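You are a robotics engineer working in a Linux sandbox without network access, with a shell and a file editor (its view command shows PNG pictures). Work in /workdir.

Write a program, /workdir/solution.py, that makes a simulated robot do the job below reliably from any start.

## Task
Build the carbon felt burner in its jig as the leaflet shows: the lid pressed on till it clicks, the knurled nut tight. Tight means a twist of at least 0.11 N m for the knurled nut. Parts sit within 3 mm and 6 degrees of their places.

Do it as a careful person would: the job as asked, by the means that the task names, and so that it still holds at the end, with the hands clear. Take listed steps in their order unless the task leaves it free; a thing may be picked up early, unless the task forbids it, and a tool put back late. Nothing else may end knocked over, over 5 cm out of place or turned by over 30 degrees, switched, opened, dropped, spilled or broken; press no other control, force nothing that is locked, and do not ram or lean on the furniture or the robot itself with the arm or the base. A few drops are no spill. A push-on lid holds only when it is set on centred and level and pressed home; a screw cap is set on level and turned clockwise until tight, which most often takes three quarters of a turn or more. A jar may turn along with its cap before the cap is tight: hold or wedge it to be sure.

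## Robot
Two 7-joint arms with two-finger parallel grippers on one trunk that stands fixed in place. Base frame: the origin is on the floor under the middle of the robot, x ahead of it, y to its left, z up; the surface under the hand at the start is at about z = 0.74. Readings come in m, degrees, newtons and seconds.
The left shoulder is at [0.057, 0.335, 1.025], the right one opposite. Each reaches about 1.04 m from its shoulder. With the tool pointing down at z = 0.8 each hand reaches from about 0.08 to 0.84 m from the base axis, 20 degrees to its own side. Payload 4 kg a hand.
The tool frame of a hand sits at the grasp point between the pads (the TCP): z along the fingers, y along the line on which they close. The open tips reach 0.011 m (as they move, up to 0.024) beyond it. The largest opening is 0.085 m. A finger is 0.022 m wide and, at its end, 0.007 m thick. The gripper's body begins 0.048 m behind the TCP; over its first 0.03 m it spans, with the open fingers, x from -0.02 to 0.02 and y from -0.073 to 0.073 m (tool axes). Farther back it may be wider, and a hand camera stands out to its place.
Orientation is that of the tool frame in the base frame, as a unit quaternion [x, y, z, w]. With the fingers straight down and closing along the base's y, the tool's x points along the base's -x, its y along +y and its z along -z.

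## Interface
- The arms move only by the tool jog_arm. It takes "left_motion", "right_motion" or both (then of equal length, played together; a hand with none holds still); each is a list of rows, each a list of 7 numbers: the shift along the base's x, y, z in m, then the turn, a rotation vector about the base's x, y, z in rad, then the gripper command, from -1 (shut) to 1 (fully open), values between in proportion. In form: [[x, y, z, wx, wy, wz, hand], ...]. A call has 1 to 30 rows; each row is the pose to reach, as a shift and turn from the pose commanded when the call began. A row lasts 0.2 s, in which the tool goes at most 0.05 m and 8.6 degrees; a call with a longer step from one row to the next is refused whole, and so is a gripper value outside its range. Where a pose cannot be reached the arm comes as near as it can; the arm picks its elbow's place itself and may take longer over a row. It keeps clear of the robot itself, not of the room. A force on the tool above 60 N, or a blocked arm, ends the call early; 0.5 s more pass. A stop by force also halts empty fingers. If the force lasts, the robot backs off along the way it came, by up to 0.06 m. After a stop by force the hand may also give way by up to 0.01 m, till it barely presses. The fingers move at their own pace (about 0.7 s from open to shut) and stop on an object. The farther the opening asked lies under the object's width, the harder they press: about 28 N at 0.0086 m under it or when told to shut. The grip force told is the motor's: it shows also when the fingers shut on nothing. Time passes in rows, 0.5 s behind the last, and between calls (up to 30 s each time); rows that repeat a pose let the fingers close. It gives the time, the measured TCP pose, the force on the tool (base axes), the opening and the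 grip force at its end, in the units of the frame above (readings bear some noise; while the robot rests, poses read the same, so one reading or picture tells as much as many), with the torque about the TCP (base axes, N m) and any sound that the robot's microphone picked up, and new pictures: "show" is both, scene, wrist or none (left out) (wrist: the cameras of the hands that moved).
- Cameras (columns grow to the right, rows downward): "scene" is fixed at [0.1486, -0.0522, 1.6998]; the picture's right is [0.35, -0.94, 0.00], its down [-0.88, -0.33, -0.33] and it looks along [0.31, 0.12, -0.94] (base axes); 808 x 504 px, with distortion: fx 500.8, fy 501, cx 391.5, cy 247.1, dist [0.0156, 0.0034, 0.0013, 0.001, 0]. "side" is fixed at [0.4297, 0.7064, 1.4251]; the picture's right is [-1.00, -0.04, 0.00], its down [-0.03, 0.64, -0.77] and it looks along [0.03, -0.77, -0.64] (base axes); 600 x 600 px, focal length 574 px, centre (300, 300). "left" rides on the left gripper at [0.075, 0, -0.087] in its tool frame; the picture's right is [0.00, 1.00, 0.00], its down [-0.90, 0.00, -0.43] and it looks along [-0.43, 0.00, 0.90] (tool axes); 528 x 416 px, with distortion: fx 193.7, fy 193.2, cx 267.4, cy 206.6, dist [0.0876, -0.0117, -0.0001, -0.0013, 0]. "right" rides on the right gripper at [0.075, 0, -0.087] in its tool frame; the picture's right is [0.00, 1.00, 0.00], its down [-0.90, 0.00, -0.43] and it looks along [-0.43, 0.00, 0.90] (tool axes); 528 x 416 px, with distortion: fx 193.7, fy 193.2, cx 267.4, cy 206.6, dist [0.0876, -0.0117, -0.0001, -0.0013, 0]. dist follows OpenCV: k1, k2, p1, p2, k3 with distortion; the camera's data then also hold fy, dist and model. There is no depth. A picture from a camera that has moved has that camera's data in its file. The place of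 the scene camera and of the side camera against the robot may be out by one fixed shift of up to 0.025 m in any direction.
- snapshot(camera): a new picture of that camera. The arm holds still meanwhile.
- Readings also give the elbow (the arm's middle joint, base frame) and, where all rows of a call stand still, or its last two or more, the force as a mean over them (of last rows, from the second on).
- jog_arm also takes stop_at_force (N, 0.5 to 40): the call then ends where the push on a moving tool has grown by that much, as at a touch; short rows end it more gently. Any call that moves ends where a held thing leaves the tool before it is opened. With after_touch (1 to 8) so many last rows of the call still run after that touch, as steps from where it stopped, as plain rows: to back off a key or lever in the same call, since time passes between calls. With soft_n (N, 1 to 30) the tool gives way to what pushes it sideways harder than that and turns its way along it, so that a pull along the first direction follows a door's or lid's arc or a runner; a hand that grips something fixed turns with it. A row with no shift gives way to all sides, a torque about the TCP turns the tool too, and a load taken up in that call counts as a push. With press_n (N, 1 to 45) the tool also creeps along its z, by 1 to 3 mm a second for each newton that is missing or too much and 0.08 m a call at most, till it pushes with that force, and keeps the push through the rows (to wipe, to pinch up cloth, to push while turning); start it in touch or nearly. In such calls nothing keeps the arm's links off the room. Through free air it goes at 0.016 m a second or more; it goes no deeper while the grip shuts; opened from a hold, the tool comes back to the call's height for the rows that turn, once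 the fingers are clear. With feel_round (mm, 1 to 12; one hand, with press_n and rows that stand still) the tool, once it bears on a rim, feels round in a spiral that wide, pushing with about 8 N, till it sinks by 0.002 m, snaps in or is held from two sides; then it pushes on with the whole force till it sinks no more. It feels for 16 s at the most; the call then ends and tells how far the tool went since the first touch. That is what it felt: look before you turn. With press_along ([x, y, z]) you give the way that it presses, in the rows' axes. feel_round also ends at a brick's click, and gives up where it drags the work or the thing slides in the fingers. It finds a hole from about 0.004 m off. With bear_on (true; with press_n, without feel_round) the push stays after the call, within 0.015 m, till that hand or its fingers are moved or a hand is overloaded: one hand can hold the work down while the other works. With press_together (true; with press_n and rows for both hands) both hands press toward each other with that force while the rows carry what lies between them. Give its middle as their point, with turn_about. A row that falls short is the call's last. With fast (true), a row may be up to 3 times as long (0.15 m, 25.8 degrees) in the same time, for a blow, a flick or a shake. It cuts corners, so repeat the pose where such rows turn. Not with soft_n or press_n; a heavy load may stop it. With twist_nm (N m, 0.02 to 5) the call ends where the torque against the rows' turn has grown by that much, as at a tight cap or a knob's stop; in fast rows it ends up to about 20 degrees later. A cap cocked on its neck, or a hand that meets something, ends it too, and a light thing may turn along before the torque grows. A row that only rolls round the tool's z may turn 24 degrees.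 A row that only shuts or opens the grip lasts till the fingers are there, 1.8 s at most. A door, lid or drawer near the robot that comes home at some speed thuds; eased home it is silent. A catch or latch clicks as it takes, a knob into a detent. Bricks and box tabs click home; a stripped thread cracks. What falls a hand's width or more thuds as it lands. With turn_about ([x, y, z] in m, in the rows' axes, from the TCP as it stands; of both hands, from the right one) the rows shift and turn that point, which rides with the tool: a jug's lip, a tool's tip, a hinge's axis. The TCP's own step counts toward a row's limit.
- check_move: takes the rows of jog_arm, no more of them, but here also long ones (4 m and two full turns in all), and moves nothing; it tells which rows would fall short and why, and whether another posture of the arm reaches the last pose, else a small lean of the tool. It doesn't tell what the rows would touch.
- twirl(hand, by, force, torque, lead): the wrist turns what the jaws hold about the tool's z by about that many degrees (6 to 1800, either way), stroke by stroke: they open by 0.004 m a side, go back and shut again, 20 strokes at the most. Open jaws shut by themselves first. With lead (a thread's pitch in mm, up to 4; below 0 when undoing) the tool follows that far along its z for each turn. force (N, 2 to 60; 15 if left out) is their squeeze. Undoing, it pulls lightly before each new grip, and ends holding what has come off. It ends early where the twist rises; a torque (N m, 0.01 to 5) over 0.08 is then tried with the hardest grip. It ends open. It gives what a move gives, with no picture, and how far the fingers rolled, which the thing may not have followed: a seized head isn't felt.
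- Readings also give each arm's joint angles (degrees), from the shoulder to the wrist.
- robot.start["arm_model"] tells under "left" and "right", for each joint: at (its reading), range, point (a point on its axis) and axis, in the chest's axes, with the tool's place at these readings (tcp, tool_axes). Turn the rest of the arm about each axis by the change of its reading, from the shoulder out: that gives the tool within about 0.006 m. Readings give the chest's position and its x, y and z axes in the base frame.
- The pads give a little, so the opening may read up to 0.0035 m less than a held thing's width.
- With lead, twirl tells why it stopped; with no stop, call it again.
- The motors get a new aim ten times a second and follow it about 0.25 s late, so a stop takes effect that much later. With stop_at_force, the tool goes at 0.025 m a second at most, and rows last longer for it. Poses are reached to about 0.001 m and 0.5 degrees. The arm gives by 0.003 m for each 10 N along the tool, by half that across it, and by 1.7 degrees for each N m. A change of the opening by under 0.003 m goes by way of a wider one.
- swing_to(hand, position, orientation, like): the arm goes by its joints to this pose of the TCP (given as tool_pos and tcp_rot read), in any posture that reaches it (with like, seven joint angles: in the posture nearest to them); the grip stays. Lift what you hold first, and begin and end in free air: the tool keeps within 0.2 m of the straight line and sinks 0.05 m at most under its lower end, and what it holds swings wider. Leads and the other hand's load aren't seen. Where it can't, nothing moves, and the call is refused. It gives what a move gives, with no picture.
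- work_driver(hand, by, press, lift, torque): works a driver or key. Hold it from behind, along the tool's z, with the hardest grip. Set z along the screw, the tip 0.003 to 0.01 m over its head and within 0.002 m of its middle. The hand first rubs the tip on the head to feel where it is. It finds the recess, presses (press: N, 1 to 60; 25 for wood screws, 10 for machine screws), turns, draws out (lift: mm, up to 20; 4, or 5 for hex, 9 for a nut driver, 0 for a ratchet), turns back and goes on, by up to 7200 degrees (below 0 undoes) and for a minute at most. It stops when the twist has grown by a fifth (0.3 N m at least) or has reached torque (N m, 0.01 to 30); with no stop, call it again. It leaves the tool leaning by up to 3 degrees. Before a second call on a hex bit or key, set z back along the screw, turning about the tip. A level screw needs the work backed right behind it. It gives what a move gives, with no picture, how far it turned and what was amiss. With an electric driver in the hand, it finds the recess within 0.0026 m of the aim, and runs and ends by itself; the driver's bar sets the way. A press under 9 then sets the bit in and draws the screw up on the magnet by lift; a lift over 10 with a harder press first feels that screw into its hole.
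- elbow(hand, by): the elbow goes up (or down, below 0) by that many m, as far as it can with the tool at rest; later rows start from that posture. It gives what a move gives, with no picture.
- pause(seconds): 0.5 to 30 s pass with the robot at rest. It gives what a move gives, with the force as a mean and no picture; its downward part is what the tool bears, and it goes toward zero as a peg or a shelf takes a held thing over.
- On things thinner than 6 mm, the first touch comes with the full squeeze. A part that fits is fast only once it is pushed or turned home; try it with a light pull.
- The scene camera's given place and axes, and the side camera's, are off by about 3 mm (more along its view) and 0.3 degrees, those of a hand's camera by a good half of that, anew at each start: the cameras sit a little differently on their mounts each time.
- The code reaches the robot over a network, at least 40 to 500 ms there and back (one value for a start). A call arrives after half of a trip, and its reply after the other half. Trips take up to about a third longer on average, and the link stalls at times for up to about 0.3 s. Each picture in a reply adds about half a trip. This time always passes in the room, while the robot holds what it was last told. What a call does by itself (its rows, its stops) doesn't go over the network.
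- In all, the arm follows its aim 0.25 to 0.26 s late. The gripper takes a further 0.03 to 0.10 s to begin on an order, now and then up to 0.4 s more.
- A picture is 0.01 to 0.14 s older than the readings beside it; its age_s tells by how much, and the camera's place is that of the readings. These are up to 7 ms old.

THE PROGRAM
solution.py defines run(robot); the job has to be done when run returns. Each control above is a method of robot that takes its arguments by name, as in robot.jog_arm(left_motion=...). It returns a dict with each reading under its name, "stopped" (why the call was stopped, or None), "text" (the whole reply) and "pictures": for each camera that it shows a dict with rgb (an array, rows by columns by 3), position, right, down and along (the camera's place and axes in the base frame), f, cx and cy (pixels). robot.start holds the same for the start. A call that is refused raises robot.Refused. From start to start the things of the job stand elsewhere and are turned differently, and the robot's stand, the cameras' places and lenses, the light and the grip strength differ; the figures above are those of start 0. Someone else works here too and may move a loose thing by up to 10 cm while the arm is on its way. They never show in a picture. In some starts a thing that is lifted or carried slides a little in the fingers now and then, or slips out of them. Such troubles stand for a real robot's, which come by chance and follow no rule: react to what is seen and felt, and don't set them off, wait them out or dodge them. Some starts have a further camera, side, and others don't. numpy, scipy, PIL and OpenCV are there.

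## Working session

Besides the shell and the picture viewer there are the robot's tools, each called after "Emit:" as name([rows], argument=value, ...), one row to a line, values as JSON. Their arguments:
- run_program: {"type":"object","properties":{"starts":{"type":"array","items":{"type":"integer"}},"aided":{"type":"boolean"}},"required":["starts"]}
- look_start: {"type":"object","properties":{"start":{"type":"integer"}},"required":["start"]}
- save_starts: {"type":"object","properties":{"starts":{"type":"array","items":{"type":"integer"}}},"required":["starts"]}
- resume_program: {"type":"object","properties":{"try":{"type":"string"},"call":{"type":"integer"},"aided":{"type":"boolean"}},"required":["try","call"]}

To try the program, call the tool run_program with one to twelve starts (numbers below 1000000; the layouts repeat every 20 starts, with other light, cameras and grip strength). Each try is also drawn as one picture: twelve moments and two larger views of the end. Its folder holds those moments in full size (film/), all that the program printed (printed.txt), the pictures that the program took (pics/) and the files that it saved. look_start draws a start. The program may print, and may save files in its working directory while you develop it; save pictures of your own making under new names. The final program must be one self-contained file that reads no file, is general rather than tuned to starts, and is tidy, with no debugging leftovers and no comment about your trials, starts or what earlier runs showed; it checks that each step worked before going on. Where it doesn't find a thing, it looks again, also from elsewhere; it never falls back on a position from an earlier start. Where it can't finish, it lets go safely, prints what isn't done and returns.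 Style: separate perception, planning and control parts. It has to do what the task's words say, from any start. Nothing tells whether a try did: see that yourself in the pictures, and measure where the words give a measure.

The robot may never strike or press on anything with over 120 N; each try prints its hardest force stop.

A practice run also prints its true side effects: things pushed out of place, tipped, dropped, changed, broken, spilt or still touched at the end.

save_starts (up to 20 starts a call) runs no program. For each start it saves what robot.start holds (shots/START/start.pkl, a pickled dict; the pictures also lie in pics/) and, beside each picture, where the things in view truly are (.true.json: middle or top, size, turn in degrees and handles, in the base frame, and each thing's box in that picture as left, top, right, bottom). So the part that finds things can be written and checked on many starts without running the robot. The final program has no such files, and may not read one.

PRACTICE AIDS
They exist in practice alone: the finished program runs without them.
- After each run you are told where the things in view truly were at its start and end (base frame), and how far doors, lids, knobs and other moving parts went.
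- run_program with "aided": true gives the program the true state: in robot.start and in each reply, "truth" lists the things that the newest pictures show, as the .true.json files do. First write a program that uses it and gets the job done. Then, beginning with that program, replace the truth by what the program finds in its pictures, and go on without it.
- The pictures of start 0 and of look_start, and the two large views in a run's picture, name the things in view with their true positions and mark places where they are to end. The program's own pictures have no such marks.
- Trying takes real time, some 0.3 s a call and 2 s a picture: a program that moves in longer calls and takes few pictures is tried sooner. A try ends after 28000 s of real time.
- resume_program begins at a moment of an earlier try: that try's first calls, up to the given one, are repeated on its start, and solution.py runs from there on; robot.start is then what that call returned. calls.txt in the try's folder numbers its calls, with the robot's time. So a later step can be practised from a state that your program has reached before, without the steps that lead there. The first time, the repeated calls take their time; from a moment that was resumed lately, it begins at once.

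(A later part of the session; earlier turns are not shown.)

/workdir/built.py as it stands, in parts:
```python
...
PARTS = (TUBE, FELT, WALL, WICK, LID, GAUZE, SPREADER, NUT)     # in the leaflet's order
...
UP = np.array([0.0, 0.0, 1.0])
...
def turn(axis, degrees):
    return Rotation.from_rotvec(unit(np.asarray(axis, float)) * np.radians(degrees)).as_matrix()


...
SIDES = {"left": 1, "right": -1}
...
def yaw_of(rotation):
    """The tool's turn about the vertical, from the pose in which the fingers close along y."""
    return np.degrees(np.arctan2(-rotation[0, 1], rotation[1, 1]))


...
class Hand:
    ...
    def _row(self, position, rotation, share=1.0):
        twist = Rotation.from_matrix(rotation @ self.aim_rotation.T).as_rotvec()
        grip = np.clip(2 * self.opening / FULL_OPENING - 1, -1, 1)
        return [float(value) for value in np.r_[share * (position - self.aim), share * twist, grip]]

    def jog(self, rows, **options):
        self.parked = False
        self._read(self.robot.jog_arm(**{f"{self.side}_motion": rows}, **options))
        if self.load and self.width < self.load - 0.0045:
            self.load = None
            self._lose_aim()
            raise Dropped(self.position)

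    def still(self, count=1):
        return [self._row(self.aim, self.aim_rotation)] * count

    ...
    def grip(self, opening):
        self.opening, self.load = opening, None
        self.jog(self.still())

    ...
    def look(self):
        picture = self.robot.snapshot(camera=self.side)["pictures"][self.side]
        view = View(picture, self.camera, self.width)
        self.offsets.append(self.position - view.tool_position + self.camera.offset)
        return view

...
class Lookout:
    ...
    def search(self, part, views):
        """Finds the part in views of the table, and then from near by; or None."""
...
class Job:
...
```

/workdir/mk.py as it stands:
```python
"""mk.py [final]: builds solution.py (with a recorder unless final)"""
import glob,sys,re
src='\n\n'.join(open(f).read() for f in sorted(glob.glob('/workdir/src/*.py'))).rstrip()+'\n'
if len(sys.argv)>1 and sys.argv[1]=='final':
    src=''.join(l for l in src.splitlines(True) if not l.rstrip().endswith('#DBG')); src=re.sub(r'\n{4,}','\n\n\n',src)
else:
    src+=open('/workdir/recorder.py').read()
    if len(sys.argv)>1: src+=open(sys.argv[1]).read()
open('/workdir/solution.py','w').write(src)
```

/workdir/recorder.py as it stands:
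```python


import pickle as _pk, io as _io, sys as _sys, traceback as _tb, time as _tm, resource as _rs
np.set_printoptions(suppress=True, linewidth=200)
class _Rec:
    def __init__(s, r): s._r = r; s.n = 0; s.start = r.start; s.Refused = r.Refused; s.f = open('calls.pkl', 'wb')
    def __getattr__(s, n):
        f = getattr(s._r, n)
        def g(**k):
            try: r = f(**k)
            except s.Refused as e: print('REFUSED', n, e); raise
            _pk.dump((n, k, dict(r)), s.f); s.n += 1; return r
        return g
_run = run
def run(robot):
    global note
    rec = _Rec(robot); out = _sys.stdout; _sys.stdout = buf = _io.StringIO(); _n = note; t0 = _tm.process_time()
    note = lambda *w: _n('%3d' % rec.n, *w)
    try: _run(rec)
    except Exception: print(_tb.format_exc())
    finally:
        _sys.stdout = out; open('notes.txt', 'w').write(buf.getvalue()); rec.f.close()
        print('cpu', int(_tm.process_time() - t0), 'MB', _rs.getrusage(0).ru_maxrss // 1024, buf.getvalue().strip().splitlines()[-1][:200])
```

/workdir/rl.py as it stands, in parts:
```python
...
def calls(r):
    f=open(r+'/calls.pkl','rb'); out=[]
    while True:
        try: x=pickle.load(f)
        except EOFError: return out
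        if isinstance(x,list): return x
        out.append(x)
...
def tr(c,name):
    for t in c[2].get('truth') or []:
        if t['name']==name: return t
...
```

Emit:
run_program(starts=[62,63,64,65,66,71,73,75,76,77], aided=true)

```text
start 62: the program ran to its end; ended at 913 s after 444 calls; force stops 0; side effects: none; picture: runs/018_start62/film.png
truly, at the start (base frame, m): brass core tube middle [0.614, 0.124, 0.756], turned -51.0 degrees; carbon felt coil middle [0.518, 0.156, 0.764], turned 157.0 degrees; drilled inner wall middle [0.299, -0.08, 0.758], turned 125.0 degrees; white wick ring middle [0.51, -0.219, 0.76], turned 98.0 degrees; gauze cover middle [0.616, 0.029, 0.744], turned 95.0 degrees; brass flame spreader middle [0.323, 0.004, 0.757], turned -40.0 degrees; brown burner lid middle [0.552, -0.108, 0.762], turned 30.0 degrees; knurled nut middle [0.323, -0.19, 0.758], turned 21.0 degrees; burner tin middle [0.475, 0.0, 0.78], turned -90.0 degrees; felt burner project board middle [0.445, 0.0, 0.752], turned -90.0 degrees; felt burner leaflet middle [0.755, -0.11, 0.873], turned -91.0 degrees; red lead middle [0.584, 0.46, 0.743]; red plug middle [0.702, 0.43, 0.746], turned -90.0 degrees; red plug middle [0.702, 0.49, 0.746], turned -90.0 degrees
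truly, at the end (base frame, m): brass core tube middle [0.476, 0.0, 0.772], turned 79.0 degrees; carbon felt coil middle [0.476, 0.0, 0.768], turned -163.0 degrees; drilled inner wall middle [0.476, 0.0, 0.768], turned 122.0 degrees; white wick ring middle [0.476, 0.0, 0.767], turned 167.0 degrees; gauze cover middle [0.476, 0.0, 0.787], turned 95.0 degrees; brass flame spreader middle [0.475, 0.0, 0.796], turned -34.0 degrees; brown burner lid middle [0.475, 0.0, 0.771], turned 30.0 degrees; knurled nut middle [0.475, 0.0, 0.807], turned -2.0 degrees; red lead middle [0.584, 0.46, 0.743]
cpu 75 MB 292 441   BUILT knurled nut [ 0.4756 -0.0005  0.    ] 906.1

start 63: the program ran to its end; ended at 849 s after 397 calls; force stops 0; side effects: none; picture: runs/018_start63/film.png
truly, at the start (base frame, m): brass core tube middle [0.279, 0.217, 0.768], turned -107.0 degrees; carbon felt coil middle [0.512, 0.084, 0.764], turned -175.0 degrees; drilled inner wall middle [0.291, 0.131, 0.764], turned 81.0 degrees; white wick ring middle [0.501, 0.225, 0.763], turned -40.0 degrees; gauze cover middle [0.388, 0.137, 0.756], turned -20.0 degrees; brass flame spreader middle [0.447, -0.142, 0.757], turned 118.0 degrees; brown burner lid middle [0.307, -0.055, 0.762], turned -158.0 degrees; knurled nut middle [0.384, 0.188, 0.758], turned -96.0 degrees; red lead middle [0.534, 0.51, 0.743]; red plug middle [0.652, 0.48, 0.746], turned -90.0 degrees; burner tin middle [0.425, 0.05, 0.78], turned -90.0 degrees; felt burner project board middle [0.395, 0.05, 0.752], turned -90.0 degrees; felt burner leaflet middle [0.7, 0.005, 0.873], turned -101.0 degrees; red plug middle [0.652, 0.54, 0.746], turned -90.0 degrees; grey lead middle [0.534, 0.65, 0.742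]; grey plug middle [0.651, 0.62, 0.745], turned -90.0 degrees
truly, at the end (base frame, m): brass core tube middle [0.425, 0.05, 0.772], turned -107.0 degrees; carbon felt coil middle [0.426, 0.05, 0.768], turned -173.0 degrees; drilled inner wall middle [0.425, 0.05, 0.768], turned 81.0 degrees; white wick ring middle [0.426, 0.05, 0.767], turned -39.0 degrees; gauze cover middle [0.425, 0.05, 0.787], turned -20.0 degrees; brass flame spreader middle [0.425, 0.05, 0.796], turned 115.0 degrees; brown burner lid middle [0.425, 0.05, 0.771], turned -153.0 degrees; knurled nut middle [0.425, 0.05, 0.807], turned -124.0 degrees; red lead middle [0.534, 0.51, 0.743]; red plug middle [0.652, 0.48, 0.746], turned -90.0 degrees
cpu 50 MB 281 394   BUILT knurled nut [0.4254 0.0498 0.    ] 839.6

start 64: the program ran to its end; ended at 859 s after 442 calls; force stops 0; side effects: none; picture: runs/018_start64/film.png
truly, at the start (base frame, m): brass core tube middle [0.555, -0.216, 0.768], turned -9.0 degrees; carbon felt coil middle [0.561, 0.101, 0.764], turned -137.0 degrees; drilled inner wall middle [0.336, -0.174, 0.752], turned -98.0 degrees; white wick ring middle [0.474, 0.132, 0.757], turned -161.0 degrees; gauze cover middle [0.481, -0.333, 0.744], turned 117.0 degrees; brass flame spreader middle [0.449, -0.145, 0.757], turned -76.0 degrees; brown burner lid middle [0.645, 0.048, 0.758], turned -36.0 degrees; knurled nut middle [0.675, -0.21, 0.746], turned 40.0 degrees; burner tin middle [0.525, -0.1, 0.78], turned -90.0 degrees; felt burner project board middle [0.495, -0.1, 0.752], turned -90.0 degrees
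truly, at the end (base frame, m): brass core tube middle [0.525, -0.101, 0.772], turned 162.0 degrees; carbon felt coil middle [0.524, -0.101, 0.768], turned -86.0 degrees; drilled inner wall middle [0.524, -0.101, 0.768], turned -97.0 degrees; white wick ring middle [0.524, -0.1, 0.767], turned 111.0 degrees; gauze cover middle [0.524, -0.101, 0.787], turned -162.0 degrees; brass flame spreader middle [0.525, -0.1, 0.796], turned -74.0 degrees; brown burner lid middle [0.525, -0.1, 0.771], turned -34.0 degrees; knurled nut middle [0.525, -0.1, 0.807], turned 19.0 degrees; red lead middle [0.634, 0.36, 0.743]; grey lead middle [0.634, 0.5, 0.742]
cpu 70 MB 285 439   BUILT knurled nut [ 0.5248 -0.1004  0.    ] 852.7

start 65: the program ran to its end; ended at 904 s after 404 calls; force stops 0; side effects: none; picture: runs/018_start65/film.png
truly, at the start (base frame, m): brass core tube middle [0.361, 0.066, 0.768], turned -89.0 degrees; carbon felt coil middle [0.401, 0.056, 0.764], turned 66.0 degrees; drilled inner wall middle [0.571, 0.268, 0.758], turned -154.0 degrees; white wick ring middle [0.452, 0.311, 0.751], turned 44.0 degrees; gauze cover middle [0.379, -0.251, 0.744], turned -137.0 degrees; brass flame spreader middle [0.282, 0.211, 0.745], turned -44.0 degrees; brown burner lid middle [0.608, 0.121, 0.75], turned 27.0 degrees; knurled nut middle [0.322, 0.06, 0.758], turned -156.0 degrees; red lead middle [0.584, 0.51, 0.743]; burner tin middle [0.475, 0.05, 0.78], turned -90.0 degrees; red plug middle [0.702, 0.48, 0.746], turned -90.0 degrees; felt burner project board middle [0.445, 0.05, 0.752], turned -90.0 degrees; red plug middle [0.702, 0.54, 0.746], turned -90.0 degrees; felt burner leaflet middle [0.808, 0.037, 0.873], turned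 -95.0 degrees; grey lead middle [0.584, 0.65, 0.742]; grey plug middle [0.701, 0.62, 0.745], turned -90.0 degrees
truly, at the end (base frame, m): brass core tube middle [0.476, 0.051, 0.772], turned -44.0 degrees; carbon felt coil middle [0.476, 0.051, 0.768], turned 65.0 degrees; drilled inner wall middle [0.476, 0.05, 0.768], turned 158.0 degrees; white wick ring middle [0.476, 0.05, 0.767], turned 4.0 degrees; gauze cover middle [0.476, 0.05, 0.787], turned -145.0 degrees; brass flame spreader middle [0.476, 0.051, 0.796], turned -43.0 degrees; brown burner lid middle [0.475, 0.05, 0.771], turned 27.0 degrees; knurled nut middle [0.475, 0.05, 0.807], turned -171.0 degrees; red lead middle [0.584, 0.51, 0.743]
cpu 64 MB 291 401   BUILT knurled nut [0.4752 0.0496 0.    ] 895.3

start 66: the program ran to its end; ended at 780 s after 420 calls; force stops 0; side effects: none; picture: runs/018_start66/film.png
truly, at the start (base frame, m): brass core tube middle [0.341, 0.072, 0.756], turned 69.0 degrees; carbon felt coil middle [0.447, 0.316, 0.752], turned -175.0 degrees; drilled inner wall middle [0.47, 0.136, 0.764], turned -145.0 degrees; white wick ring middle [0.399, 0.053, 0.763], turned -56.0 degrees; gauze cover middle [0.521, -0.252, 0.744], turned -79.0 degrees; brass flame spreader middle [0.65, -0.144, 0.745], turned -62.0 degrees; brown burner lid middle [0.497, 0.208, 0.762], turned 8.0 degrees; knurled nut middle [0.502, -0.017, 0.758], turned 140.0 degrees; burner tin middle [0.525, 0.05, 0.78], turned -90.0 degrees; felt burner project board middle [0.495, 0.05, 0.752], turned -90.0 degrees; red lead middle [0.634, 0.51, 0.743]; felt burner leaflet middle [0.806, -0.008, 0.873], turned -85.0 degrees
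truly, at the end (base frame, m): brass core tube middle [0.525, 0.05, 0.772], turned 70.0 degrees; carbon felt coil middle [0.524, 0.05, 0.768], turned -173.0 degrees; drilled inner wall middle [0.524, 0.05, 0.768], turned 156.0 degrees; white wick ring middle [0.525, 0.05, 0.767], turned -55.0 degrees; gauze cover middle [0.524, 0.05, 0.787], turned -74.0 degrees; brass flame spreader middle [0.525, 0.05, 0.796], turned -61.0 degrees; brown burner lid middle [0.525, 0.05, 0.771], turned 9.0 degrees; knurled nut middle [0.525, 0.05, 0.807], turned -171.0 degrees; red lead middle [0.634, 0.51, 0.743]
cpu 82 MB 295 417   BUILT knurled nut [0.5248 0.0498 0.    ] 773.2

start 71: the program ran to its end; ended at 860 s after 404 calls; force stops 0; side effects: none; picture: runs/018_start71/film.png
truly, at the start (base frame, m): brass core tube middle [0.298, 0.19, 0.756], turned -10.0 degrees; carbon felt coil middle [0.237, 0.024, 0.752], turned -33.0 degrees; drilled inner wall middle [0.274, -0.178, 0.764], turned -161.0 degrees; white wick ring middle [0.411, -0.143, 0.763], turned 56.0 degrees; gauze cover middle [0.365, 0.164, 0.755], turned -67.0 degrees; brass flame spreader middle [0.303, -0.274, 0.745], turned -17.0 degrees; brown burner lid middle [0.578, -0.016, 0.75], turned 23.0 degrees; knurled nut middle [0.564, -0.102, 0.746], turned 25.0 degrees; burner tin middle [0.425, -0.05, 0.78], turned -90.0 degrees; felt burner project board middle [0.395, -0.05, 0.752], turned -90.0 degrees; red lead middle [0.534, 0.41, 0.743]; red plug middle [0.652, 0.38, 0.746], turned -90.0 degrees; felt burner leaflet middle [0.75, -0.003, 0.873], turned -91.0 degrees; red plug middle [0.652, 0.44, 0.746], turned -90.0 degrees; grey lead middle [0.534, 0.55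, 0.742]; grey plug middle [0.651, 0.52, 0.745], turned -90.0 degrees
truly, at the end (base frame, m): brass core tube middle [0.424, -0.049, 0.772], turned 78.0 degrees; carbon felt coil middle [0.424, -0.049, 0.768], turned -29.0 degrees; drilled inner wall middle [0.424, -0.049, 0.768], turned -166.0 degrees; white wick ring middle [0.425, -0.05, 0.767], turned 106.0 degrees; gauze cover middle [0.425, -0.049, 0.787], turned -143.0 degrees; brass flame spreader middle [0.425, -0.049, 0.796], turned 72.0 degrees; brown burner lid middle [0.425, -0.05, 0.771], turned 24.0 degrees; knurled nut middle [0.425, -0.05, 0.807], turned 5.0 degrees; red lead middle [0.534, 0.41, 0.743]; grey lead middle [0.534, 0.55, 0.742]; red plug middle [0.652, 0.38, 0.746], turned -90.0 degrees; red plug middle [0.652, 0.44, 0.746], turned -90.0 degrees
cpu 63 MB 295 401   BUILT knurled nut [ 0.4245 -0.05    0.    ] 853.8

start 73: the program ran to its end; ended at 827 s after 410 calls; force stops 0; side effects: none; picture: runs/018_start73/film.png
truly, at the start (base frame, m): brass core tube middle [0.253, 0.019, 0.756], turned 72.0 degrees; carbon felt coil middle [0.267, -0.111, 0.764], turned 99.0 degrees; drilled inner wall middle [0.538, 0.108, 0.759], turned 96.0 degrees; white wick ring middle [0.393, 0.235, 0.751], turned 30.0 degrees; gauze cover middle [0.471, -0.246, 0.744], turned -49.0 degrees; brass flame spreader middle [0.287, 0.126, 0.757], turned -57.0 degrees; brown burner lid middle [0.292, -0.255, 0.75], turned 123.0 degrees; knurled nut middle [0.227, 0.07, 0.746], turned -49.0 degrees; burner tin middle [0.425, 0.0, 0.78], turned -90.0 degrees; felt burner project board middle [0.395, 0.0, 0.752], turned -90.0 degrees; felt burner leaflet middle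 [0.754, -0.031, 0.873], turned -74.0 degrees
truly, at the end (base frame, m): brass core tube middle [0.425, 0.001, 0.772], turned 128.0 degrees; carbon felt coil middle [0.426, 0.001, 0.768], turned 105.0 degrees; drilled inner wall middle [0.426, 0.001, 0.768], turned 99.0 degrees; white wick ring middle [0.426, 0.001, 0.767], turned -59.0 degrees; gauze cover middle [0.425, 0.001, 0.787], turned 1.0 degrees; brass flame spreader middle [0.426, 0.0, 0.796], turned -59.0 degrees; brown burner lid middle [0.425, 0.0, 0.771], turned -176.0 degrees; knurled nut middle [0.425, 0.0, 0.807], turned -55.0 degrees; red lead middle [0.534, 0.46, 0.743]; red plug middle [0.652, 0.43, 0.746], turned -90.0 degrees; grey lead middle [0.534, 0.6, 0.742]; red plug middle [0.652, 0.49, 0.746], turned -90.0 degrees
cpu 65 MB 297 407   BUILT knurled nut [0.4247 0.0002 0.    ] 818.5

start 75: the program ran to its end; ended at 767 s after 402 calls; force stops 0; side effects: none; picture: runs/018_start75/film.png
truly, at the start (base frame, m): brass core tube middle [0.419, 0.158, 0.768], turned -118.0 degrees; carbon felt coil middle [0.242, -0.015, 0.752], turned -120.0 degrees; drilled inner wall middle [0.576, -0.002, 0.752], turned -113.0 degrees; white wick ring middle [0.523, 0.177, 0.763], turned -45.0 degrees; gauze cover middle [0.282, -0.142, 0.756], turned -116.0 degrees; brass flame spreader middle [0.375, -0.193, 0.745], turned 177.0 degrees; brown burner lid middle [0.519, -0.084, 0.762], turned -43.0 degrees; knurled nut middle [0.283, 0.096, 0.758], turned -70.0 degrees; burner tin middle [0.425, 0.05, 0.78], turned -90.0 degrees; felt burner project board middle [0.395, 0.05, 0.752], turned -90.0 degrees; felt burner leaflet middle [0.758, 0.028, 0.873],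 turned -92.0 degrees; red lead middle [0.534, 0.51, 0.743]; red plug middle [0.652, 0.48, 0.746], turned -90.0 degrees
truly, at the end (base frame, m): brass core tube middle [0.425, 0.05, 0.772], turned -118.0 degrees; carbon felt coil middle [0.426, 0.05, 0.768], turned -121.0 degrees; drilled inner wall middle [0.426, 0.049, 0.768], turned -112.0 degrees; white wick ring middle [0.425, 0.05, 0.767], turned -53.0 degrees; gauze cover middle [0.425, 0.05, 0.787], turned -125.0 degrees; brass flame spreader middle [0.425, 0.05, 0.796], turned 178.0 degrees; brown burner lid middle [0.425, 0.05, 0.771], turned -43.0 degrees; knurled nut middle [0.425, 0.05, 0.807], turned -91.0 degrees; red lead middle [0.534, 0.51, 0.743]; red plug middle [0.652, 0.48, 0.746], turned -90.0 degrees
cpu 64 MB 284 399   BUILT knurled nut [0.4248 0.05   0.    ] 758.7

start 76: the program ran to its end; ended at 836 s after 406 calls; force stops 0; side effects: none; picture: runs/018_start76/film.png
truly, at the start (base frame, m): brass core tube middle [0.512, 0.097, 0.768], turned 104.0 degrees; carbon felt coil middle [0.401, 0.15, 0.752], turned 57.0 degrees; drilled inner wall middle [0.285, 0.021, 0.752], turned 103.0 degrees; white wick ring middle [0.606, -0.108, 0.751], turned 95.0 degrees; gauze cover middle [0.307, -0.173, 0.753], turned 126.0 degrees; brass flame spreader middle [0.444, 0.027, 0.757], turned 34.0 degrees; brown burner lid middle [0.573, -0.19, 0.762], turned -80.0 degrees; knurled nut middle [0.281, -0.364, 0.746], turned 178.0 degrees; burner tin middle [0.475, -0.1, 0.78], turned -90.0 degrees; felt burner project board middle [0.445, -0.1, 0.752], turned -90.0 degrees; red lead middle [0.584, 0.36, 0.743]; felt burner leaflet middle [0.806, -0.165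, 0.873], turned -88.0 degrees
truly, at the end (base frame, m): brass core tube middle [0.475, -0.1, 0.772], turned 107.0 degrees; carbon felt coil middle [0.475, -0.101, 0.768], turned 9.0 degrees; drilled inner wall middle [0.476, -0.101, 0.768], turned 102.0 degrees; white wick ring middle [0.476, -0.101, 0.767], turned 96.0 degrees; gauze cover middle [0.475, -0.101, 0.787], turned 129.0 degrees; brass flame spreader middle [0.476, -0.1, 0.796], turned 37.0 degrees; brown burner lid middle [0.475, -0.1, 0.771], turned -80.0 degrees; knurled nut middle [0.475, -0.1, 0.807], turned 159.0 degrees; red lead middle [0.584, 0.36, 0.743]; grey lead middle [0.584, 0.5, 0.742]; burner tin middle [0.475, -0.1, 0.78], turned -90.0 degrees
cpu 62 MB 292 403   BUILT knurled nut [ 0.4751 -0.0998  0.    ] 829.9

start 77: the program ran to its end; ended at 900 s after 412 calls; force stops 0; side effects: none; picture: runs/018_start77/film.png
truly, at the start (base frame, m): brass core tube middle [0.282, 0.201, 0.768], turned -141.0 degrees; carbon felt coil middle [0.551, -0.103, 0.752], turned 56.0 degrees; drilled inner wall middle [0.355, 0.224, 0.758], turned -152.0 degrees; white wick ring middle [0.516, -0.012, 0.763], turned 166.0 degrees; gauze cover middle [0.475, -0.115, 0.756], turned 98.0 degrees; brass flame spreader middle [0.427, 0.107, 0.757], turned 89.0 degrees; brown burner lid middle [0.298, 0.021, 0.762], turned -7.0 degrees; knurled nut middle [0.483, -0.168, 0.758], turned -63.0 degrees; burner tin middle [0.425, 0.0, 0.78], turned -90.0 degrees; felt burner project board middle [0.395, 0.0, 0.752], turned -90.0 degrees; felt burner leaflet middle [0.705, -0.067, 0.873], turned -92.0 degrees; red lead middle [0.534, 0.46, 0.743]; red plug middle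 [0.652, 0.43, 0.746], turned -90.0 degrees; red plug middle [0.652, 0.49, 0.746], turned -90.0 degrees; grey lead middle [0.534, 0.6, 0.742]
truly, at the end (base frame, m): brass core tube middle [0.425, 0.0, 0.772], turned -140.0 degrees; carbon felt coil middle [0.425, -0.001, 0.768], turned 54.0 degrees; drilled inner wall middle [0.426, -0.001, 0.768], turned 124.0 degrees; white wick ring middle [0.425, 0.0, 0.767], turned 167.0 degrees; gauze cover middle [0.425, 0.0, 0.787], turned 99.0 degrees; brass flame spreader middle [0.425, 0.0, 0.796], turned 89.0 degrees; brown burner lid middle [0.425, 0.0, 0.771], turned -8.0 degrees; knurled nut middle [0.425, 0.0, 0.807], turned -85.0 degrees; red lead middle [0.534, 0.46, 0.743]; red plug middle [0.652, 0.43, 0.746], turned -90.0 degrees; grey lead middle [0.534, 0.6, 0.742]; red plug middle [0.652, 0.49, 0.746], turned -90.0 degrees
cpu 59 MB 291 409   BUILT knurled nut [ 0.4251 -0.0006  0.    ] 893.0
```

```bash
cd /workdir; cat > ev.py <<'E'
"""ev.py PREFIX: one line per dev run"""
from rl import *
import re
for r in sorted(glob.glob('runs/%s_*'%sys.argv[1])):
    if not os.path.exists(r+'/notes.txt'): print(r,'no notes'); continue
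    C=calls(r); N=open(r+'/notes.txt').read(); T={}
    for c in C:
        for t in c[2].get('truth') or []: T[t['name']]=t
    F=max((np.linalg.norm(c[2].get(s+'_contact_force',[0])),i) for i,c in enumerate(C) for s in SIDES if not (c[1].get('press_n',0)>20))
    odd=[(p.name[-5:],T[p.name]['tilt']) for p in PARTS if p.name in T and T[p.name].get('tilt',0)>2]
    inc=[' '.join(l.split()[:2]) for l in N.splitlines() if re.search(r'SLID|DROP|STUCK|FAIL|felt \[|jig|REFUS|undo|Stopped|Error|press [346]|tighten \S+ False',l)]
    snd=[(i,c[2]['heard']) for i,c in enumerate(C) if c[2].get('heard')]
    print(r[5:],'Fmax %.0f@%d'%F,odd or '',snd,inc,'searches',len({l.split()[0] for l in N.splitlines() if ' search ' in l}),'setdowns',N.count('set down'))
E
python3 ev.py 018; grep -h tighten runs/018_*/notes.txt | cut -c1-120 | sed 's/  */ /g'
```

```text
018_start62 Fmax 9@196  [(320, 'snap')] ['197 felt', '274 felt', '381 felt'] searches 0 setdowns 2
018_start63 Fmax 5@368  [(244, 'snap')] ['303 SLID'] searches 0 setdowns 1
018_start64 Fmax 9@160  [(322, 'snap')] ['161 felt', '240 felt'] searches 0 setdowns 2
018_start65 Fmax 10@309  [(280, 'snap')] ['120 felt', '310 felt'] searches 0 setdowns 1
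018_start66 Fmax 3@391  [(242, 'snap')] ['264 PICK'] searches 2 setdowns 0
018_start71 Fmax 8@161  [(246, 'snap')] ['161 felt'] searches 0 setdowns 1
018_start73 Fmax 9@121  [(288, 'snap')] ['122 felt', '201 felt', '349 felt'] searches 0 setdowns 1
018_start75 Fmax 5@373  [(250, 'snap')] ['202 felt', '301 PICK'] searches 1 setdowns 0
018_start76 Fmax 10@375  [(244, 'snap')] ['341 felt', '376 felt'] searches 0 setdowns 1
018_start77 Fmax 4@383  [(288, 'snap')] ['199 felt'] searches 0 setdowns 1
438 tighten 0.2 True 0.0191 [ 0.01 0.02 -0.11] -2.8642 stopped in row 3 (right hand): the torque grew by the amount a
391 tighten 0.2 True 0.0192 [-0.05 0.02 0.02] 88.2171 stopped in row 3 (left hand): the torque grew by the amount as
436 tighten 0.2 True 0.0188 [-0.03 0.02 -0.04] -16.9085 stopped in row 7 (right hand): the torque grew by the amount 
398 tighten 0.2 True 0.0192 [-0.05 0. -0.06] 78.8773 stopped in row 5 (left hand): the torque grew by the amount as
414 tighten 0.2 True 0.0202 [-0.01 -0.01 -0.07] -3.4369 stopped in row 3 (right hand): the torque grew by the amount a
398 tighten 0.2 True 0.0197 [-0.02 -0.04 0.01] -4.2421 stopped in row 3 (right hand): the torque grew by the amount a
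404 tighten 0.2 True 0.0191 [-0.02 0. -0.03] 87.2451 stopped in row 3 (left hand): the torque grew by the amount as
396 tighten 0.2 True 0.0194 [0. 0. 0.01] 86.2734 stopped in row 3 (left hand): the torque grew by the amount asked
400 tighten 0.2 True 0.0192 [-0.01 0. 0. ] -22.9567 stopped in row 9 (right hand): the torque grew by the amount 
406 tighten 0.2 True 0.019 [-0.01 0. -0.07] -13.4398 stopped in row 6 (right hand): the torque grew by the amount a
```

View /workdir/runs/018_start64/film.png

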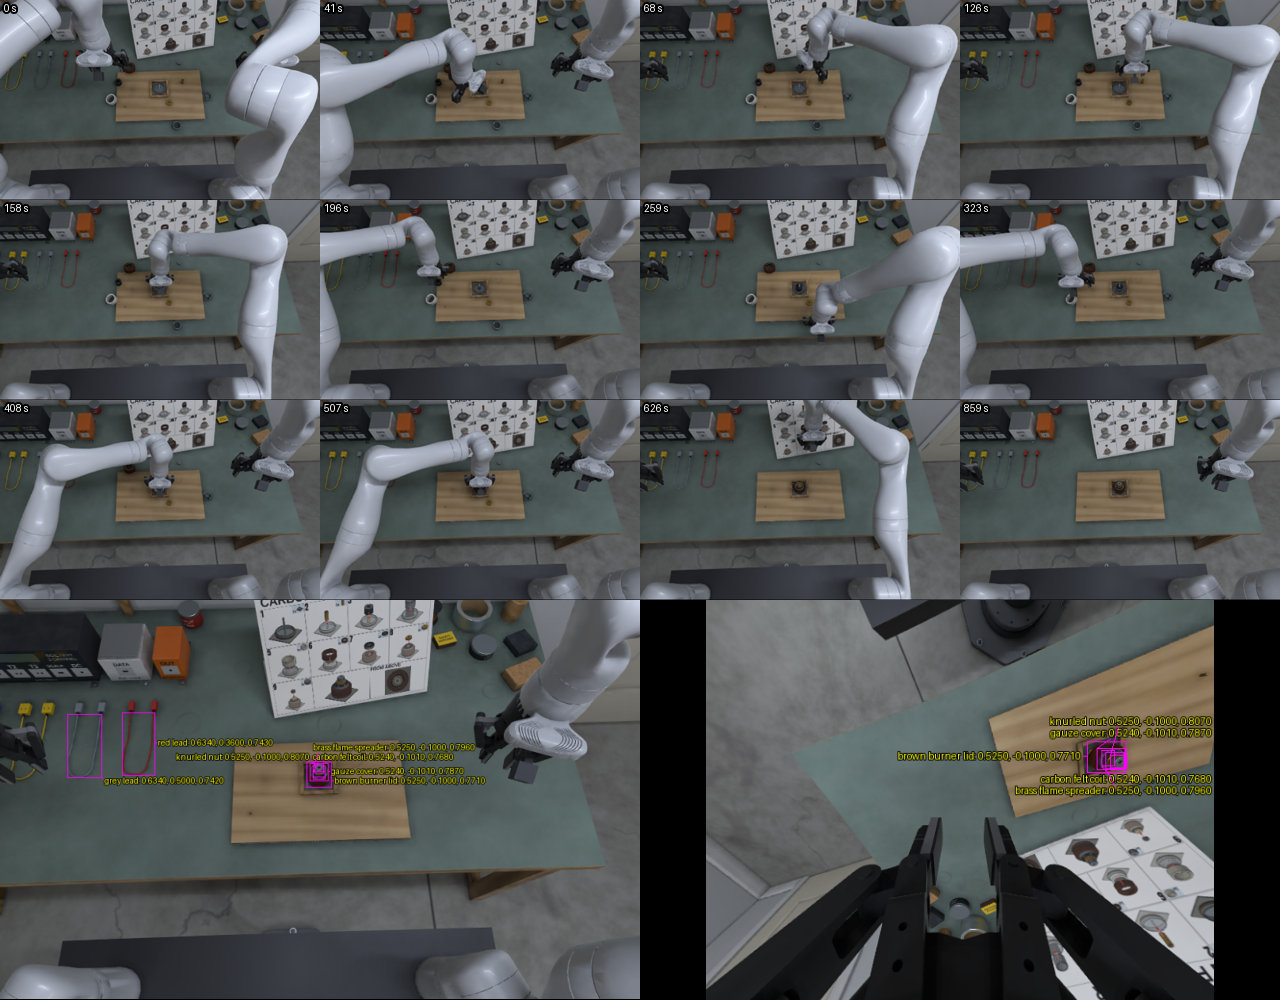

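```bash
cd /workdir && cat > a6.py <<'E'
from rl import *
for r in sys.argv[1:]:
    C=calls('runs/'+r); print(r)
    i0=[i for i,c in enumerate(C) if 'twist_nm' in c[1]][0]; s='left' if 'left_motion' in C[i0][1] else 'right'
    tw=[i for i,c in enumerate(C) if c[0]=='twirl'][-1]
    for i in [tw]+list(range(i0-2,i0+3)):
        n,k,x=C[i]; t=tr(C[i],'knurled nut')
        print(' ',i,n,'yaw %.1f'%yaw_of(Rotation.from_quat(x[s+'_tcp_rot']).as_matrix()),x[s+'_torque'],x[s+'_width'],x[s+'_grasp_force'],t and t.get('turn'),x['time'])
print(C[i0][2]['text']); print(t)
E
python3 a6.py 018_start62 018_start65 018_start76 018_start77 | cut -c1-260
```

```text
018_start62
  422 twirl yaw -149.7 [-0.02, 0.02, 0.0] 0.0293 0.2 None 868.8
  435 jog_arm yaw -0.2 [0.0, 0.03, 0.01] 0.0307 0.1 None 899.8
  436 jog_arm yaw -0.2 [0.0, 0.01, -0.04] 0.0191 39.8 None 901.1
  437 jog_arm yaw -2.9 [0.01, 0.02, -0.11] 0.0191 39.9 None 902.3
  438 jog_arm yaw -2.9 [0.02, 0.02, -0.01] 0.0313 0.1 None 903.5
  439 jog_arm yaw -2.9 [-0.01, -0.01, -0.01] 0.0293 0.0 None 904.8
018_start65
  382 twirl yaw 11.4 [0.0, 0.01, 0.0] 0.0294 0.1 None 859.9
  395 jog_arm yaw 89.8 [0.02, 0.02, 0.01] 0.0309 0.0 None 887.9
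  396 jog_arm yaw 89.8 [0.0, 0.0, -0.02] 0.0196 20.3 None 889.2
  397 jog_arm yaw 78.9 [-0.05, 0.0, -0.06] 0.0192 21.0 None 891.1
  398 jog_arm yaw 79.0 [-0.03, 0.0, 0.03] 0.0317 0.1 None 892.4
  399 jog_arm yaw 79.0 [-0.02, 0.0, 0.0] 0.0288 0.0 None 893.9
018_start76
  384 twirl yaw 160.0 [0.0, 0.03, 0.03] 0.0292 0.2 None 792.5
  397 jog_arm yaw -0.1 [-0.01, 0.01, 0.0] 0.0315 0.1 None 821.7
  398 jog_arm yaw -0.1 [-0.03, 0.0, -0.01] 0.0203 27.5 None 822.8
  399 jog_arm yaw -23.0 [-0.01, 0.0, 0.0] 0.0192 28.2 None 825.7
  400 jog_arm yaw -23.0 [0.01, 0.0, 0.01] 0.031 0.0 None 827.2
  401 jog_arm yaw -23.0 [0.02, 0.0, -0.02] 0.0297 0.1 None 828.6
018_start77
  390 twirl yaw 168.0 [-0.02, 0.04, 0.01] 0.0292 0.0 None 853.8
  403 jog_arm yaw -0.0 [-0.01, 0.0, -0.02] 0.0312 0.1 None 885.2
  404 jog_arm yaw -0.0 [0.03, 0.0, 0.0] 0.0199 36.1 None 886.6
  405 jog_arm yaw -13.4 [-0.01, 0.0, -0.07] 0.019 35.8 None 889.0
  406 jog_arm yaw -13.4 [-0.02, -0.03, 0.0] 0.0313 0.1 None 890.3
  407 jog_arm yaw -13.4 [0.02, 0.01, -0.03] 0.0289 0.1 None 891.5
time: 889.0
left_tool_pos: [0.4002, 0.3802, 1.1003]
left_tcp_rot: [-0.171, 0.985, -0.002, 0.002]
left_contact_force: [-0.5, -0.1, -0.4]
left_torque: [0.02, -0.03, -0.01]
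left_width: 0.0119
left_grasp_force: 0.1
left_joint angles: [-69.1, 16.4, -77.8, 90.6, 15.8, 85.7, 150.9]
left_elbow: [0.0901, 0.4383, 1.4311]
right_tool_pos: [0.4247, -0.0003, 0.8291]
right_tcp_rot: [0.117, 0.993, 0.002, 0.0]
right_contact_force: [-1.3, 1.6, -0.7]
right_torque: [-0.01, 0.0, -0.07]
right_width: 0.019
right_grasp_force: 35.8
right_joint angles: [14.7, 48.2, -46.6, 93.6, 40.5, 56.3, 91.4]
right_elbow: [0.3618, -0.2608, 1.31]
right joints allow a turn about the tool's z of: [350.0, -100.0]
chest position: [0.0, -0.0001, 1.0249]
chest axes: [[1.0, 0.0, 0.0], [0.0, 1.0, 0.0], [0.0, 0.0, 1.0]]
stopped in row 6 (right hand): the torque grew by the amount asked; the commanded pose is now the measured one
{'name': 'knurled nut', 'centre': [0.425, 0.0, 0.807], 'size': [0.02, 0.019, 0.012], 'yaw': -85.0, 'tilt': 0, 'foot_top_z': [0.801, 0.813]}
```

```bash
cd /workdir && sed -i "s/t.get('turn')/t.get('yaw')/; /^print(C/d" a6.py; python3 a6.py $(cd runs; ls -d 018_*) | awk 'NR%7==1{printf "\n%s: ",$1} NR%7==2||NR%7==4||NR%7==5||NR%7==6{printf "| tool %s tq %s grip %s nut %s ",$4,$7,$9,$10}'
```

```text
018_start62: | tool -149.7 tq 0.0] grip 0.2 nut 2.0 | tool -0.2 tq -0.04] grip 39.8 nut 2.0 | tool -2.9 tq -0.11] grip 39.9 nut -2.0 | tool -2.9 tq -0.01] grip 0.1 nut -2.0 
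018_start63: | tool 50.6 tq 0.02] grip 0.0 nut -120.0 | tool 89.8 tq 0.02] grip 37.0 nut -121.0 | tool 88.2 tq 0.02] grip 36.9 nut -124.0 | tool 88.2 tq -0.02] grip 0.1 nut -124.0 
018_start64: | tool 165.0 tq -0.01] grip 0.1 nut 21.0 | tool 0.3 tq -0.04] grip 33.0 nut 21.0 | tool -16.9 tq -0.04] grip 32.8 nut 19.0 | tool -16.9 tq -0.01] grip 0.2 nut 19.0 
018_start65: | tool 11.4 tq 0.0] grip 0.1 nut -168.0 | tool 89.8 tq -0.02] grip 20.3 nut -168.0 | tool 78.9 tq -0.06] grip 21.0 nut -171.0 | tool 79.0 tq 0.03] grip 0.1 nut -171.0 
018_start66: | tool -141.6 tq 0.01] grip 0.2 nut -167.0 | tool -0.0 tq -0.01] grip 34.6 nut -167.0 | tool -3.4 tq -0.07] grip 35.6 nut -171.0 | tool -3.4 tq 0.03] grip 0.1 nut -171.0 
018_start71: | tool 152.8 tq 0.01] grip 0.1 nut 9.0 | tool 0.0 tq -0.01] grip 29.6 nut 9.0 | tool -4.2 tq 0.01] grip 28.9 nut 5.0 | tool -4.2 tq 0.0] grip 0.1 nut 5.0 
018_start73: | tool 46.7 tq 0.0] grip 0.1 nut -52.0 | tool 89.8 tq 0.03] grip 36.8 nut -52.0 | tool 87.2 tq -0.03] grip 36.9 nut -55.0 | tool 87.2 tq -0.03] grip 0.1 nut -55.0 
018_start75: | tool 19.6 tq 0.0] grip 0.1 nut -88.0 | tool 90.2 tq 0.0] grip 19.8 nut -88.0 | tool 86.3 tq 0.01] grip 19.7 nut -91.0 | tool 86.3 tq -0.01] grip 0.0 nut -91.0 
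018_start76: | tool 160.0 tq 0.03] grip 0.2 nut 160.0 | tool -0.1 tq -0.01] grip 27.5 nut 159.0 | tool -23.0 tq 0.0] grip 28.2 nut 159.0 | tool -23.0 tq 0.01] grip 0.0 nut 159.0 
018_start77: | tool 168.0 tq 0.01] grip 0.0 nut -83.0 | tool -0.0 tq 0.0] grip 36.1 nut -83.0 | tool -13.4 tq -0.07] grip 35.8 nut -84.0 | tool -13.4 tq 0.0] grip 0.1 nut -85.0 
```

```bash
cd /workdir && cat > x_nut.py <<'E'

def _run(robot):
    job = Job(robot); hand = job.hands['left']
    hand.grip(0.0); hand.jog(hand.still(3))
    def nut(): return [t['yaw'] for t in hand.reply.get('truth') or [] if t['name'] == 'knurled nut']
    def step(d, n):
        out = []
        for _ in range(n):
            r = turn(-UP, d) @ hand.aim_rotation
            hand.jog([hand._row(hand.aim, r)] * 8); hand.aim_rotation = r
            out.append('%.1f:%.2f:%s' % (yaw_of(hand.rotation), hand.torque[2], nut()[0] if nut() else '?'))
        print(d, ' '.join(out))
    hand.look(); print(hand.width, hand.torque, nut())
    step(-0.5, 30); step(0.5, 50); step(-0.5, 20)
    hand.grip(0.035)
E
grep -n "tighten\|grasp" runs/018_start76/notes.txt | tail -2 | cut -c1-100; tail -9 runs/018_start76/calls.txt; sed -i "s/job.hands\['left'\]/job.hands['right']/" x_nut.py; python3 mk.py x_nut.py
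```

```text
70:361   grasp right yaw 0 tilt 0 cost 1.43 held [0.     0.     0.0215] [ 0.  0. -1.] asked 0 
80:400   tighten 0.2 True 0.0192 [-0.01  0.    0.  ] -22.9567 stopped in row 9 (right hand): the tor
398 821.7 s jog_arm
399 822.8 s jog_arm
400 825.7 s jog_arm
401 827.2 s jog_arm
402 828.6 s jog_arm
403 829.9 s jog_arm
404 830.8 s jog_arm
405 832.0 s jog_arm
406 835.7 s swing_to
```

Emit:
resume_program(try="018_start76", call=401, aided=true)

```text
start 76: the program ran to its end; ended at 1043 s after 104 calls; force stops 0; side effects: none; picture: runs/019_start76/film.png
truly, at the start (base frame, m): brass core tube middle [0.512, 0.097, 0.768], turned 104.0 degrees; carbon felt coil middle [0.401, 0.15, 0.752], turned 57.0 degrees; drilled inner wall middle [0.285, 0.021, 0.752], turned 103.0 degrees; white wick ring middle [0.606, -0.108, 0.751], turned 95.0 degrees; gauze cover middle [0.307, -0.173, 0.753], turned 126.0 degrees; brass flame spreader middle [0.444, 0.027, 0.757], turned 34.0 degrees; brown burner lid middle [0.573, -0.19, 0.762], turned -80.0 degrees; knurled nut middle [0.281, -0.364, 0.746], turned 178.0 degrees; burner tin middle [0.475, -0.1, 0.78], turned -90.0 degrees; felt burner project board middle [0.445, -0.1, 0.752], turned -90.0 degrees; red lead middle [0.584, 0.36, 0.743]; felt burner leaflet middle [0.806, -0.165, 0.873], turned -88.0 degrees
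truly, at the end (base frame, m): brass core tube middle [0.476, -0.1, 0.772], turned 107.0 degrees; carbon felt coil middle [0.476, -0.1, 0.768], turned 7.0 degrees; drilled inner wall middle [0.476, -0.1, 0.768], turned 102.0 degrees; white wick ring middle [0.476, -0.1, 0.767], turned 98.0 degrees; gauze cover middle [0.512, -0.138, 0.764], turned -39.0 degrees; brass flame spreader middle [0.476, -0.1, 0.792], turned 35.0 degrees; brown burner lid middle [0.475, -0.1, 0.771], turned -80.0 degrees; knurled nut middle [0.475, -0.1, 0.807], turned 179.0 degrees; burner tin middle [0.475, -0.1, 0.78], turned -89.0 degrees; felt burner project board middle [0.445, -0.1, 0.752], turned -90.0 degrees; felt burner leaflet middle [0.806, -0.165, 0.873], turned -88.0 degrees; red lead middle [0.584, 0.36, 0.743]; grey lead middle [0.584, 0.5, 0.742]
cpu 0 MB 85 -0.5 -12.4:0.16:178.0 -11.9:0.01:178.0 -11.8:0.00:178.0 -11.4:-0.02:179.0 -10.7:-0.03:179.0 -10.3:-0.01:179.0 -9.8:-0.04:179.0 -9.3:-0.03:179.0 -8.6:-0.05:179.0 -8.3:-0.06:179.0 -7.8:-0.07:179.0 -7.3:
```

```bash
cd /workdir && cat runs/019_start76/notes.txt | fold -w 220; python3 - <<'E'
from rl import *
C=calls('runs/019_start76'); last=None
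for i,c in enumerate(C):
    s=[(t['centre'],t['tilt']) for t in c[2].get('truth') or [] if t['name'] in('gauze cover','brass flame spreader','knurled nut','brown burner lid')]
    if s!=last or c[2].get('heard'): print(i,s,c[2].get('heard'),c[2].get('right_contact_force'))
    last=s
E
```

```text
0.0192 [ 0.01  0.   -0.01] [179.0]
-0.5 -2.7:-0.09:179.0 -2.4:-0.06:179.0 -1.8:-0.11:179.0 -1.3:-0.10:179.0 -0.9:-0.12:180.0 -0.5:-0.12:180.0 0.2:-0.14:-179.0 0.6:-0.16:-179.0 1.3:-0.15:-178.0 1.7:-0.15:-178.0 2.1:-0.11:-178.0 2.6:-0.07:-177.0 3.0:-0.14:-
177.0 4.0:-0.07:-176.0 4.2:-0.14:-176.0 4.6:-0.12:-175.0 5.2:-0.15:-175.0 5.8:-0.07:-174.0 6.2:-0.14:-174.0 6.5:-0.15:-174.0 7.1:-0.16:-173.0 7.6:-0.16:-173.0 8.1:-0.13:-172.0 8.6:-0.10:-172.0 9.1:-0.12:-171.0 9.9:-0.10:
-171.0 10.1:-0.11:-170.0 10.6:-0.10:-170.0 11.1:-0.10:-169.0 11.6:-0.15:-169.0
0.5 11.5:-0.02:-169.0 11.0:0.02:-169.0 10.6:0.00:-170.0 10.3:0.10:-170.0 9.6:0.03:-171.0 9.2:0.09:-171.0 8.6:0.10:-172.0 8.3:0.13:-172.0 7.8:0.12:-172.0 7.3:0.09:-173.0 6.8:0.12:-173.0 6.4:0.16:-174.0 5.8:0.13:-174.0 5.2
:0.14:-175.0 4.9:0.13:-175.0 4.2:0.18:-176.0 3.8:0.13:-176.0 3.4:0.16:-177.0 2.7:0.08:-177.0 2.4:0.12:-177.0 1.5:0.10:-178.0 1.3:0.13:-178.0 0.7:0.17:-179.0 0.5:0.16:-179.0 -0.3:0.15:-180.0 -0.6:0.10:-180.0 -1.1:0.12:180
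.0 -1.8:0.14:179.0 -2.1:0.16:179.0 -2.9:0.15:178.0 -3.1:0.18:178.0 -3.7:0.22:178.0 -4.4:0.22:178.0 -4.4:0.25:178.0 -5.0:0.28:178.0 -5.6:0.25:178.0 -6.1:0.25:178.0 -6.7:0.32:178.0 -7.0:0.30:178.0 -7.6:0.24:178.0 -8.1:0.26
:178.0 -8.7:0.25:178.0 -8.8:0.21:178.0 -9.3:0.23:178.0 -9.9:0.26:178.0 -10.4:0.24:178.0 -11.1:0.28:178.0 -11.7:0.21:178.0 -12.3:0.24:178.0 -12.4:0.21:178.0
-0.5 -12.4:0.16:178.0 -11.9:0.01:178.0 -11.8:0.00:178.0 -11.4:-0.02:179.0 -10.7:-0.03:179.0 -10.3:-0.01:179.0 -9.8:-0.04:179.0 -9.3:-0.03:179.0 -8.6:-0.05:179.0 -8.3:-0.06:179.0 -7.8:-0.07:179.0 -7.3:-0.04:179.0 -6.5:-0.
06:179.0 -6.1:-0.05:179.0 -5.6:-0.01:179.0 -5.0:-0.01:179.0 -4.6:-0.01:179.0 -4.2:-0.03:179.0 -3.8:-0.03:179.0 -3.1:-0.03:179.0
0 [([0.512, -0.138, 0.764], 180), ([0.476, -0.1, 0.792], 0), ([0.475, -0.1, 0.771], 0), ([0.475, -0.1, 0.807], 0)] None [-0.1, 0.2, -0.3]
3 [([0.512, -0.138, 0.764], 180), ([0.475, -0.1, 0.792], 0), ([0.475, -0.1, 0.771], 0), ([0.475, -0.1, 0.807], 0)] None [0.2, 1.5, -0.1]
14 [([0.512, -0.138, 0.764], 180), ([0.476, -0.1, 0.793], 0), ([0.475, -0.1, 0.772], 0), ([0.475, -0.1, 0.807], 0)] None [-2.5, 0.9, 1.4]
19 [([0.512, -0.138, 0.764], 180), ([0.475, -0.1, 0.793], 0), ([0.475, -0.1, 0.772], 0), ([0.475, -0.1, 0.807], 0)] None [-0.1, 2.8, -0.2]
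23 [([0.512, -0.138, 0.764], 180), ([0.475, -0.1, 0.793], 0), ([0.475, -0.1, 0.772], 0), ([0.475, -0.1, 0.808], 0)] None [0.5, 1.6, 0.0]
25 [([0.512, -0.138, 0.764], 180), ([0.475, -0.1, 0.793], 0), ([0.475, -0.1, 0.772], 0), ([0.475, -0.1, 0.807], 0)] None [-0.5, 1.0, -0.6]
31 [([0.512, -0.138, 0.764], 180), ([0.475, -0.1, 0.792], 0), ([0.475, -0.1, 0.771], 0), ([0.475, -0.1, 0.807], 0)] None [0.7, 0.6, 0.4]
33 [([0.512, -0.138, 0.764], 180), ([0.475, -0.1, 0.793], 0), ([0.475, -0.1, 0.772], 0), ([0.475, -0.1, 0.808], 0)] None [1.0, 2.7, -0.1]
34 [([0.512, -0.138, 0.764], 180), ([0.475, -0.1, 0.793], 0), ([0.475, -0.1, 0.772], 0), ([0.475, -0.1, 0.807], 0)] None [0.3, -0.1, 1.0]
36 [([0.512, -0.138, 0.764], 180), ([0.476, -0.1, 0.793], 0), ([0.475, -0.1, 0.772], 0), ([0.475, -0.1, 0.808], 0)] None [-2.3, 1.4, 1.1]
38 [([0.512, -0.138, 0.764], 180), ([0.476, -0.1, 0.793], 0), ([0.475, -0.1, 0.772], 0), ([0.475, -0.1, 0.807], 0)] None [-0.4, 0.7, -0.5]
39 [([0.512, -0.138, 0.764], 180), ([0.476, -0.1, 0.792], 0), ([0.475, -0.1, 0.772], 0), ([0.475, -0.1, 0.807], 0)] None [-0.4, 0.3, 0.2]
40 [([0.512, -0.138, 0.764], 180), ([0.476, -0.1, 0.793], 0), ([0.475, -0.1, 0.772], 0), ([0.475, -0.1, 0.808], 0)] None [-2.9, 0.9, -0.1]
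43 [([0.512, -0.138, 0.764], 180), ([0.476, -0.1, 0.793], 0), ([0.475, -0.1, 0.772], 0), ([0.475, -0.1, 0.807], 0)] None [0.2, -0.4, -0.4]
49 [([0.512, -0.138, 0.764], 180), ([0.476, -0.1, 0.793], 0), ([0.475, -0.1, 0.772], 0), ([0.475, -0.1, 0.808], 0)] None [0.1, -0.2, -0.6]
51 [([0.512, -0.138, 0.764], 180), ([0.475, -0.1, 0.793], 1), ([0.475, -0.1, 0.772], 1), ([0.474, -0.1, 0.808], 1)] None [1.1, -0.8, 0.9]
52 [([0.512, -0.138, 0.764], 180), ([0.475, -0.099, 0.793], 1), ([0.475, -0.1, 0.772], 1), ([0.474, -0.1, 0.808], 1)] None [0.1, 1.0, 0.1]
53 [([0.512, -0.138, 0.764], 180), ([0.475, -0.1, 0.793], 1), ([0.475, -0.1, 0.772], 1), ([0.474, -0.1, 0.808], 1)] None [0.0, -0.2, 0.1]
54 [([0.512, -0.138, 0.764], 180), ([0.475, -0.1, 0.793], 0), ([0.475, -0.1, 0.772], 0), ([0.475, -0.1, 0.808], 0)] None [0.9, -1.6, 2.1]
59 [([0.512, -0.138, 0.764], 180), ([0.475, -0.1, 0.792], 0), ([0.475, -0.1, 0.771], 0), ([0.475, -0.1, 0.807], 0)] None [0.8, -0.4, 2.3]
65 [([0.512, -0.138, 0.764], 180), ([0.476, -0.1, 0.792], 0), ([0.475, -0.1, 0.771], 0), ([0.475, -0.1, 0.807], 0)] None [0.2, -0.1, -0.4]
66 [([0.512, -0.138, 0.764], 180), ([0.475, -0.1, 0.792], 0), ([0.475, -0.1, 0.771], 0), ([0.475, -0.1, 0.807], 0)] None [0.2, 0.2, 0.1]
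71 [([0.512, -0.138, 0.764], 180), ([0.476, -0.1, 0.793], 0), ([0.475, -0.1, 0.772], 0), ([0.475, -0.1, 0.807], 0)] None [-2.2, 1.4, -0.2]
76 [([0.512, -0.138, 0.764], 180), ([0.476, -0.1, 0.792], 0), ([0.475, -0.1, 0.771], 0), ([0.475, -0.1, 0.807], 0)] None [0.0, -0.4, 0.0]
86 [([0.512, -0.138, 0.764], 180), ([0.476, -0.1, 0.793], 0), ([0.476, -0.1, 0.772], 0), ([0.476, -0.1, 0.807], 0)] None [-2.2, 0.2, 0.6]
87 [([0.512, -0.138, 0.764], 180), ([0.476, -0.1, 0.793], 0), ([0.475, -0.1, 0.772], 0), ([0.476, -0.1, 0.808], 0)] None [0.3, 0.2, -0.2]
88 [([0.512, -0.138, 0.764], 180), ([0.476, -0.1, 0.793], 0), ([0.475, -0.1, 0.772], 0), ([0.475, -0.1, 0.807], 0)] None [-1.1, 0.1, -1.1]
91 [([0.512, -0.138, 0.764], 180), ([0.476, -0.1, 0.792], 0), ([0.475, -0.1, 0.771], 0), ([0.475, -0.1, 0.807], 0)] None [-1.2, 0.3, 0.2]
93 [([0.512, -0.138, 0.764], 180), ([0.475, -0.1, 0.793], 0), ([0.475, -0.1, 0.772], 0), ([0.475, -0.1, 0.808], 0)] None [-0.2, 0.2, 0.1]
94 [([0.512, -0.138, 0.764], 180), ([0.476, -0.1, 0.793], 0), ([0.475, -0.1, 0.772], 0), ([0.475, -0.1, 0.807], 0)] None [0.5, 0.1, -1.2]
95 [([0.512, -0.138, 0.764], 180), ([0.476, -0.1, 0.792], 0), ([0.475, -0.1, 0.771], 0), ([0.475, -0.1, 0.807], 0)] None [-0.6, 1.2, 0.1]
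```

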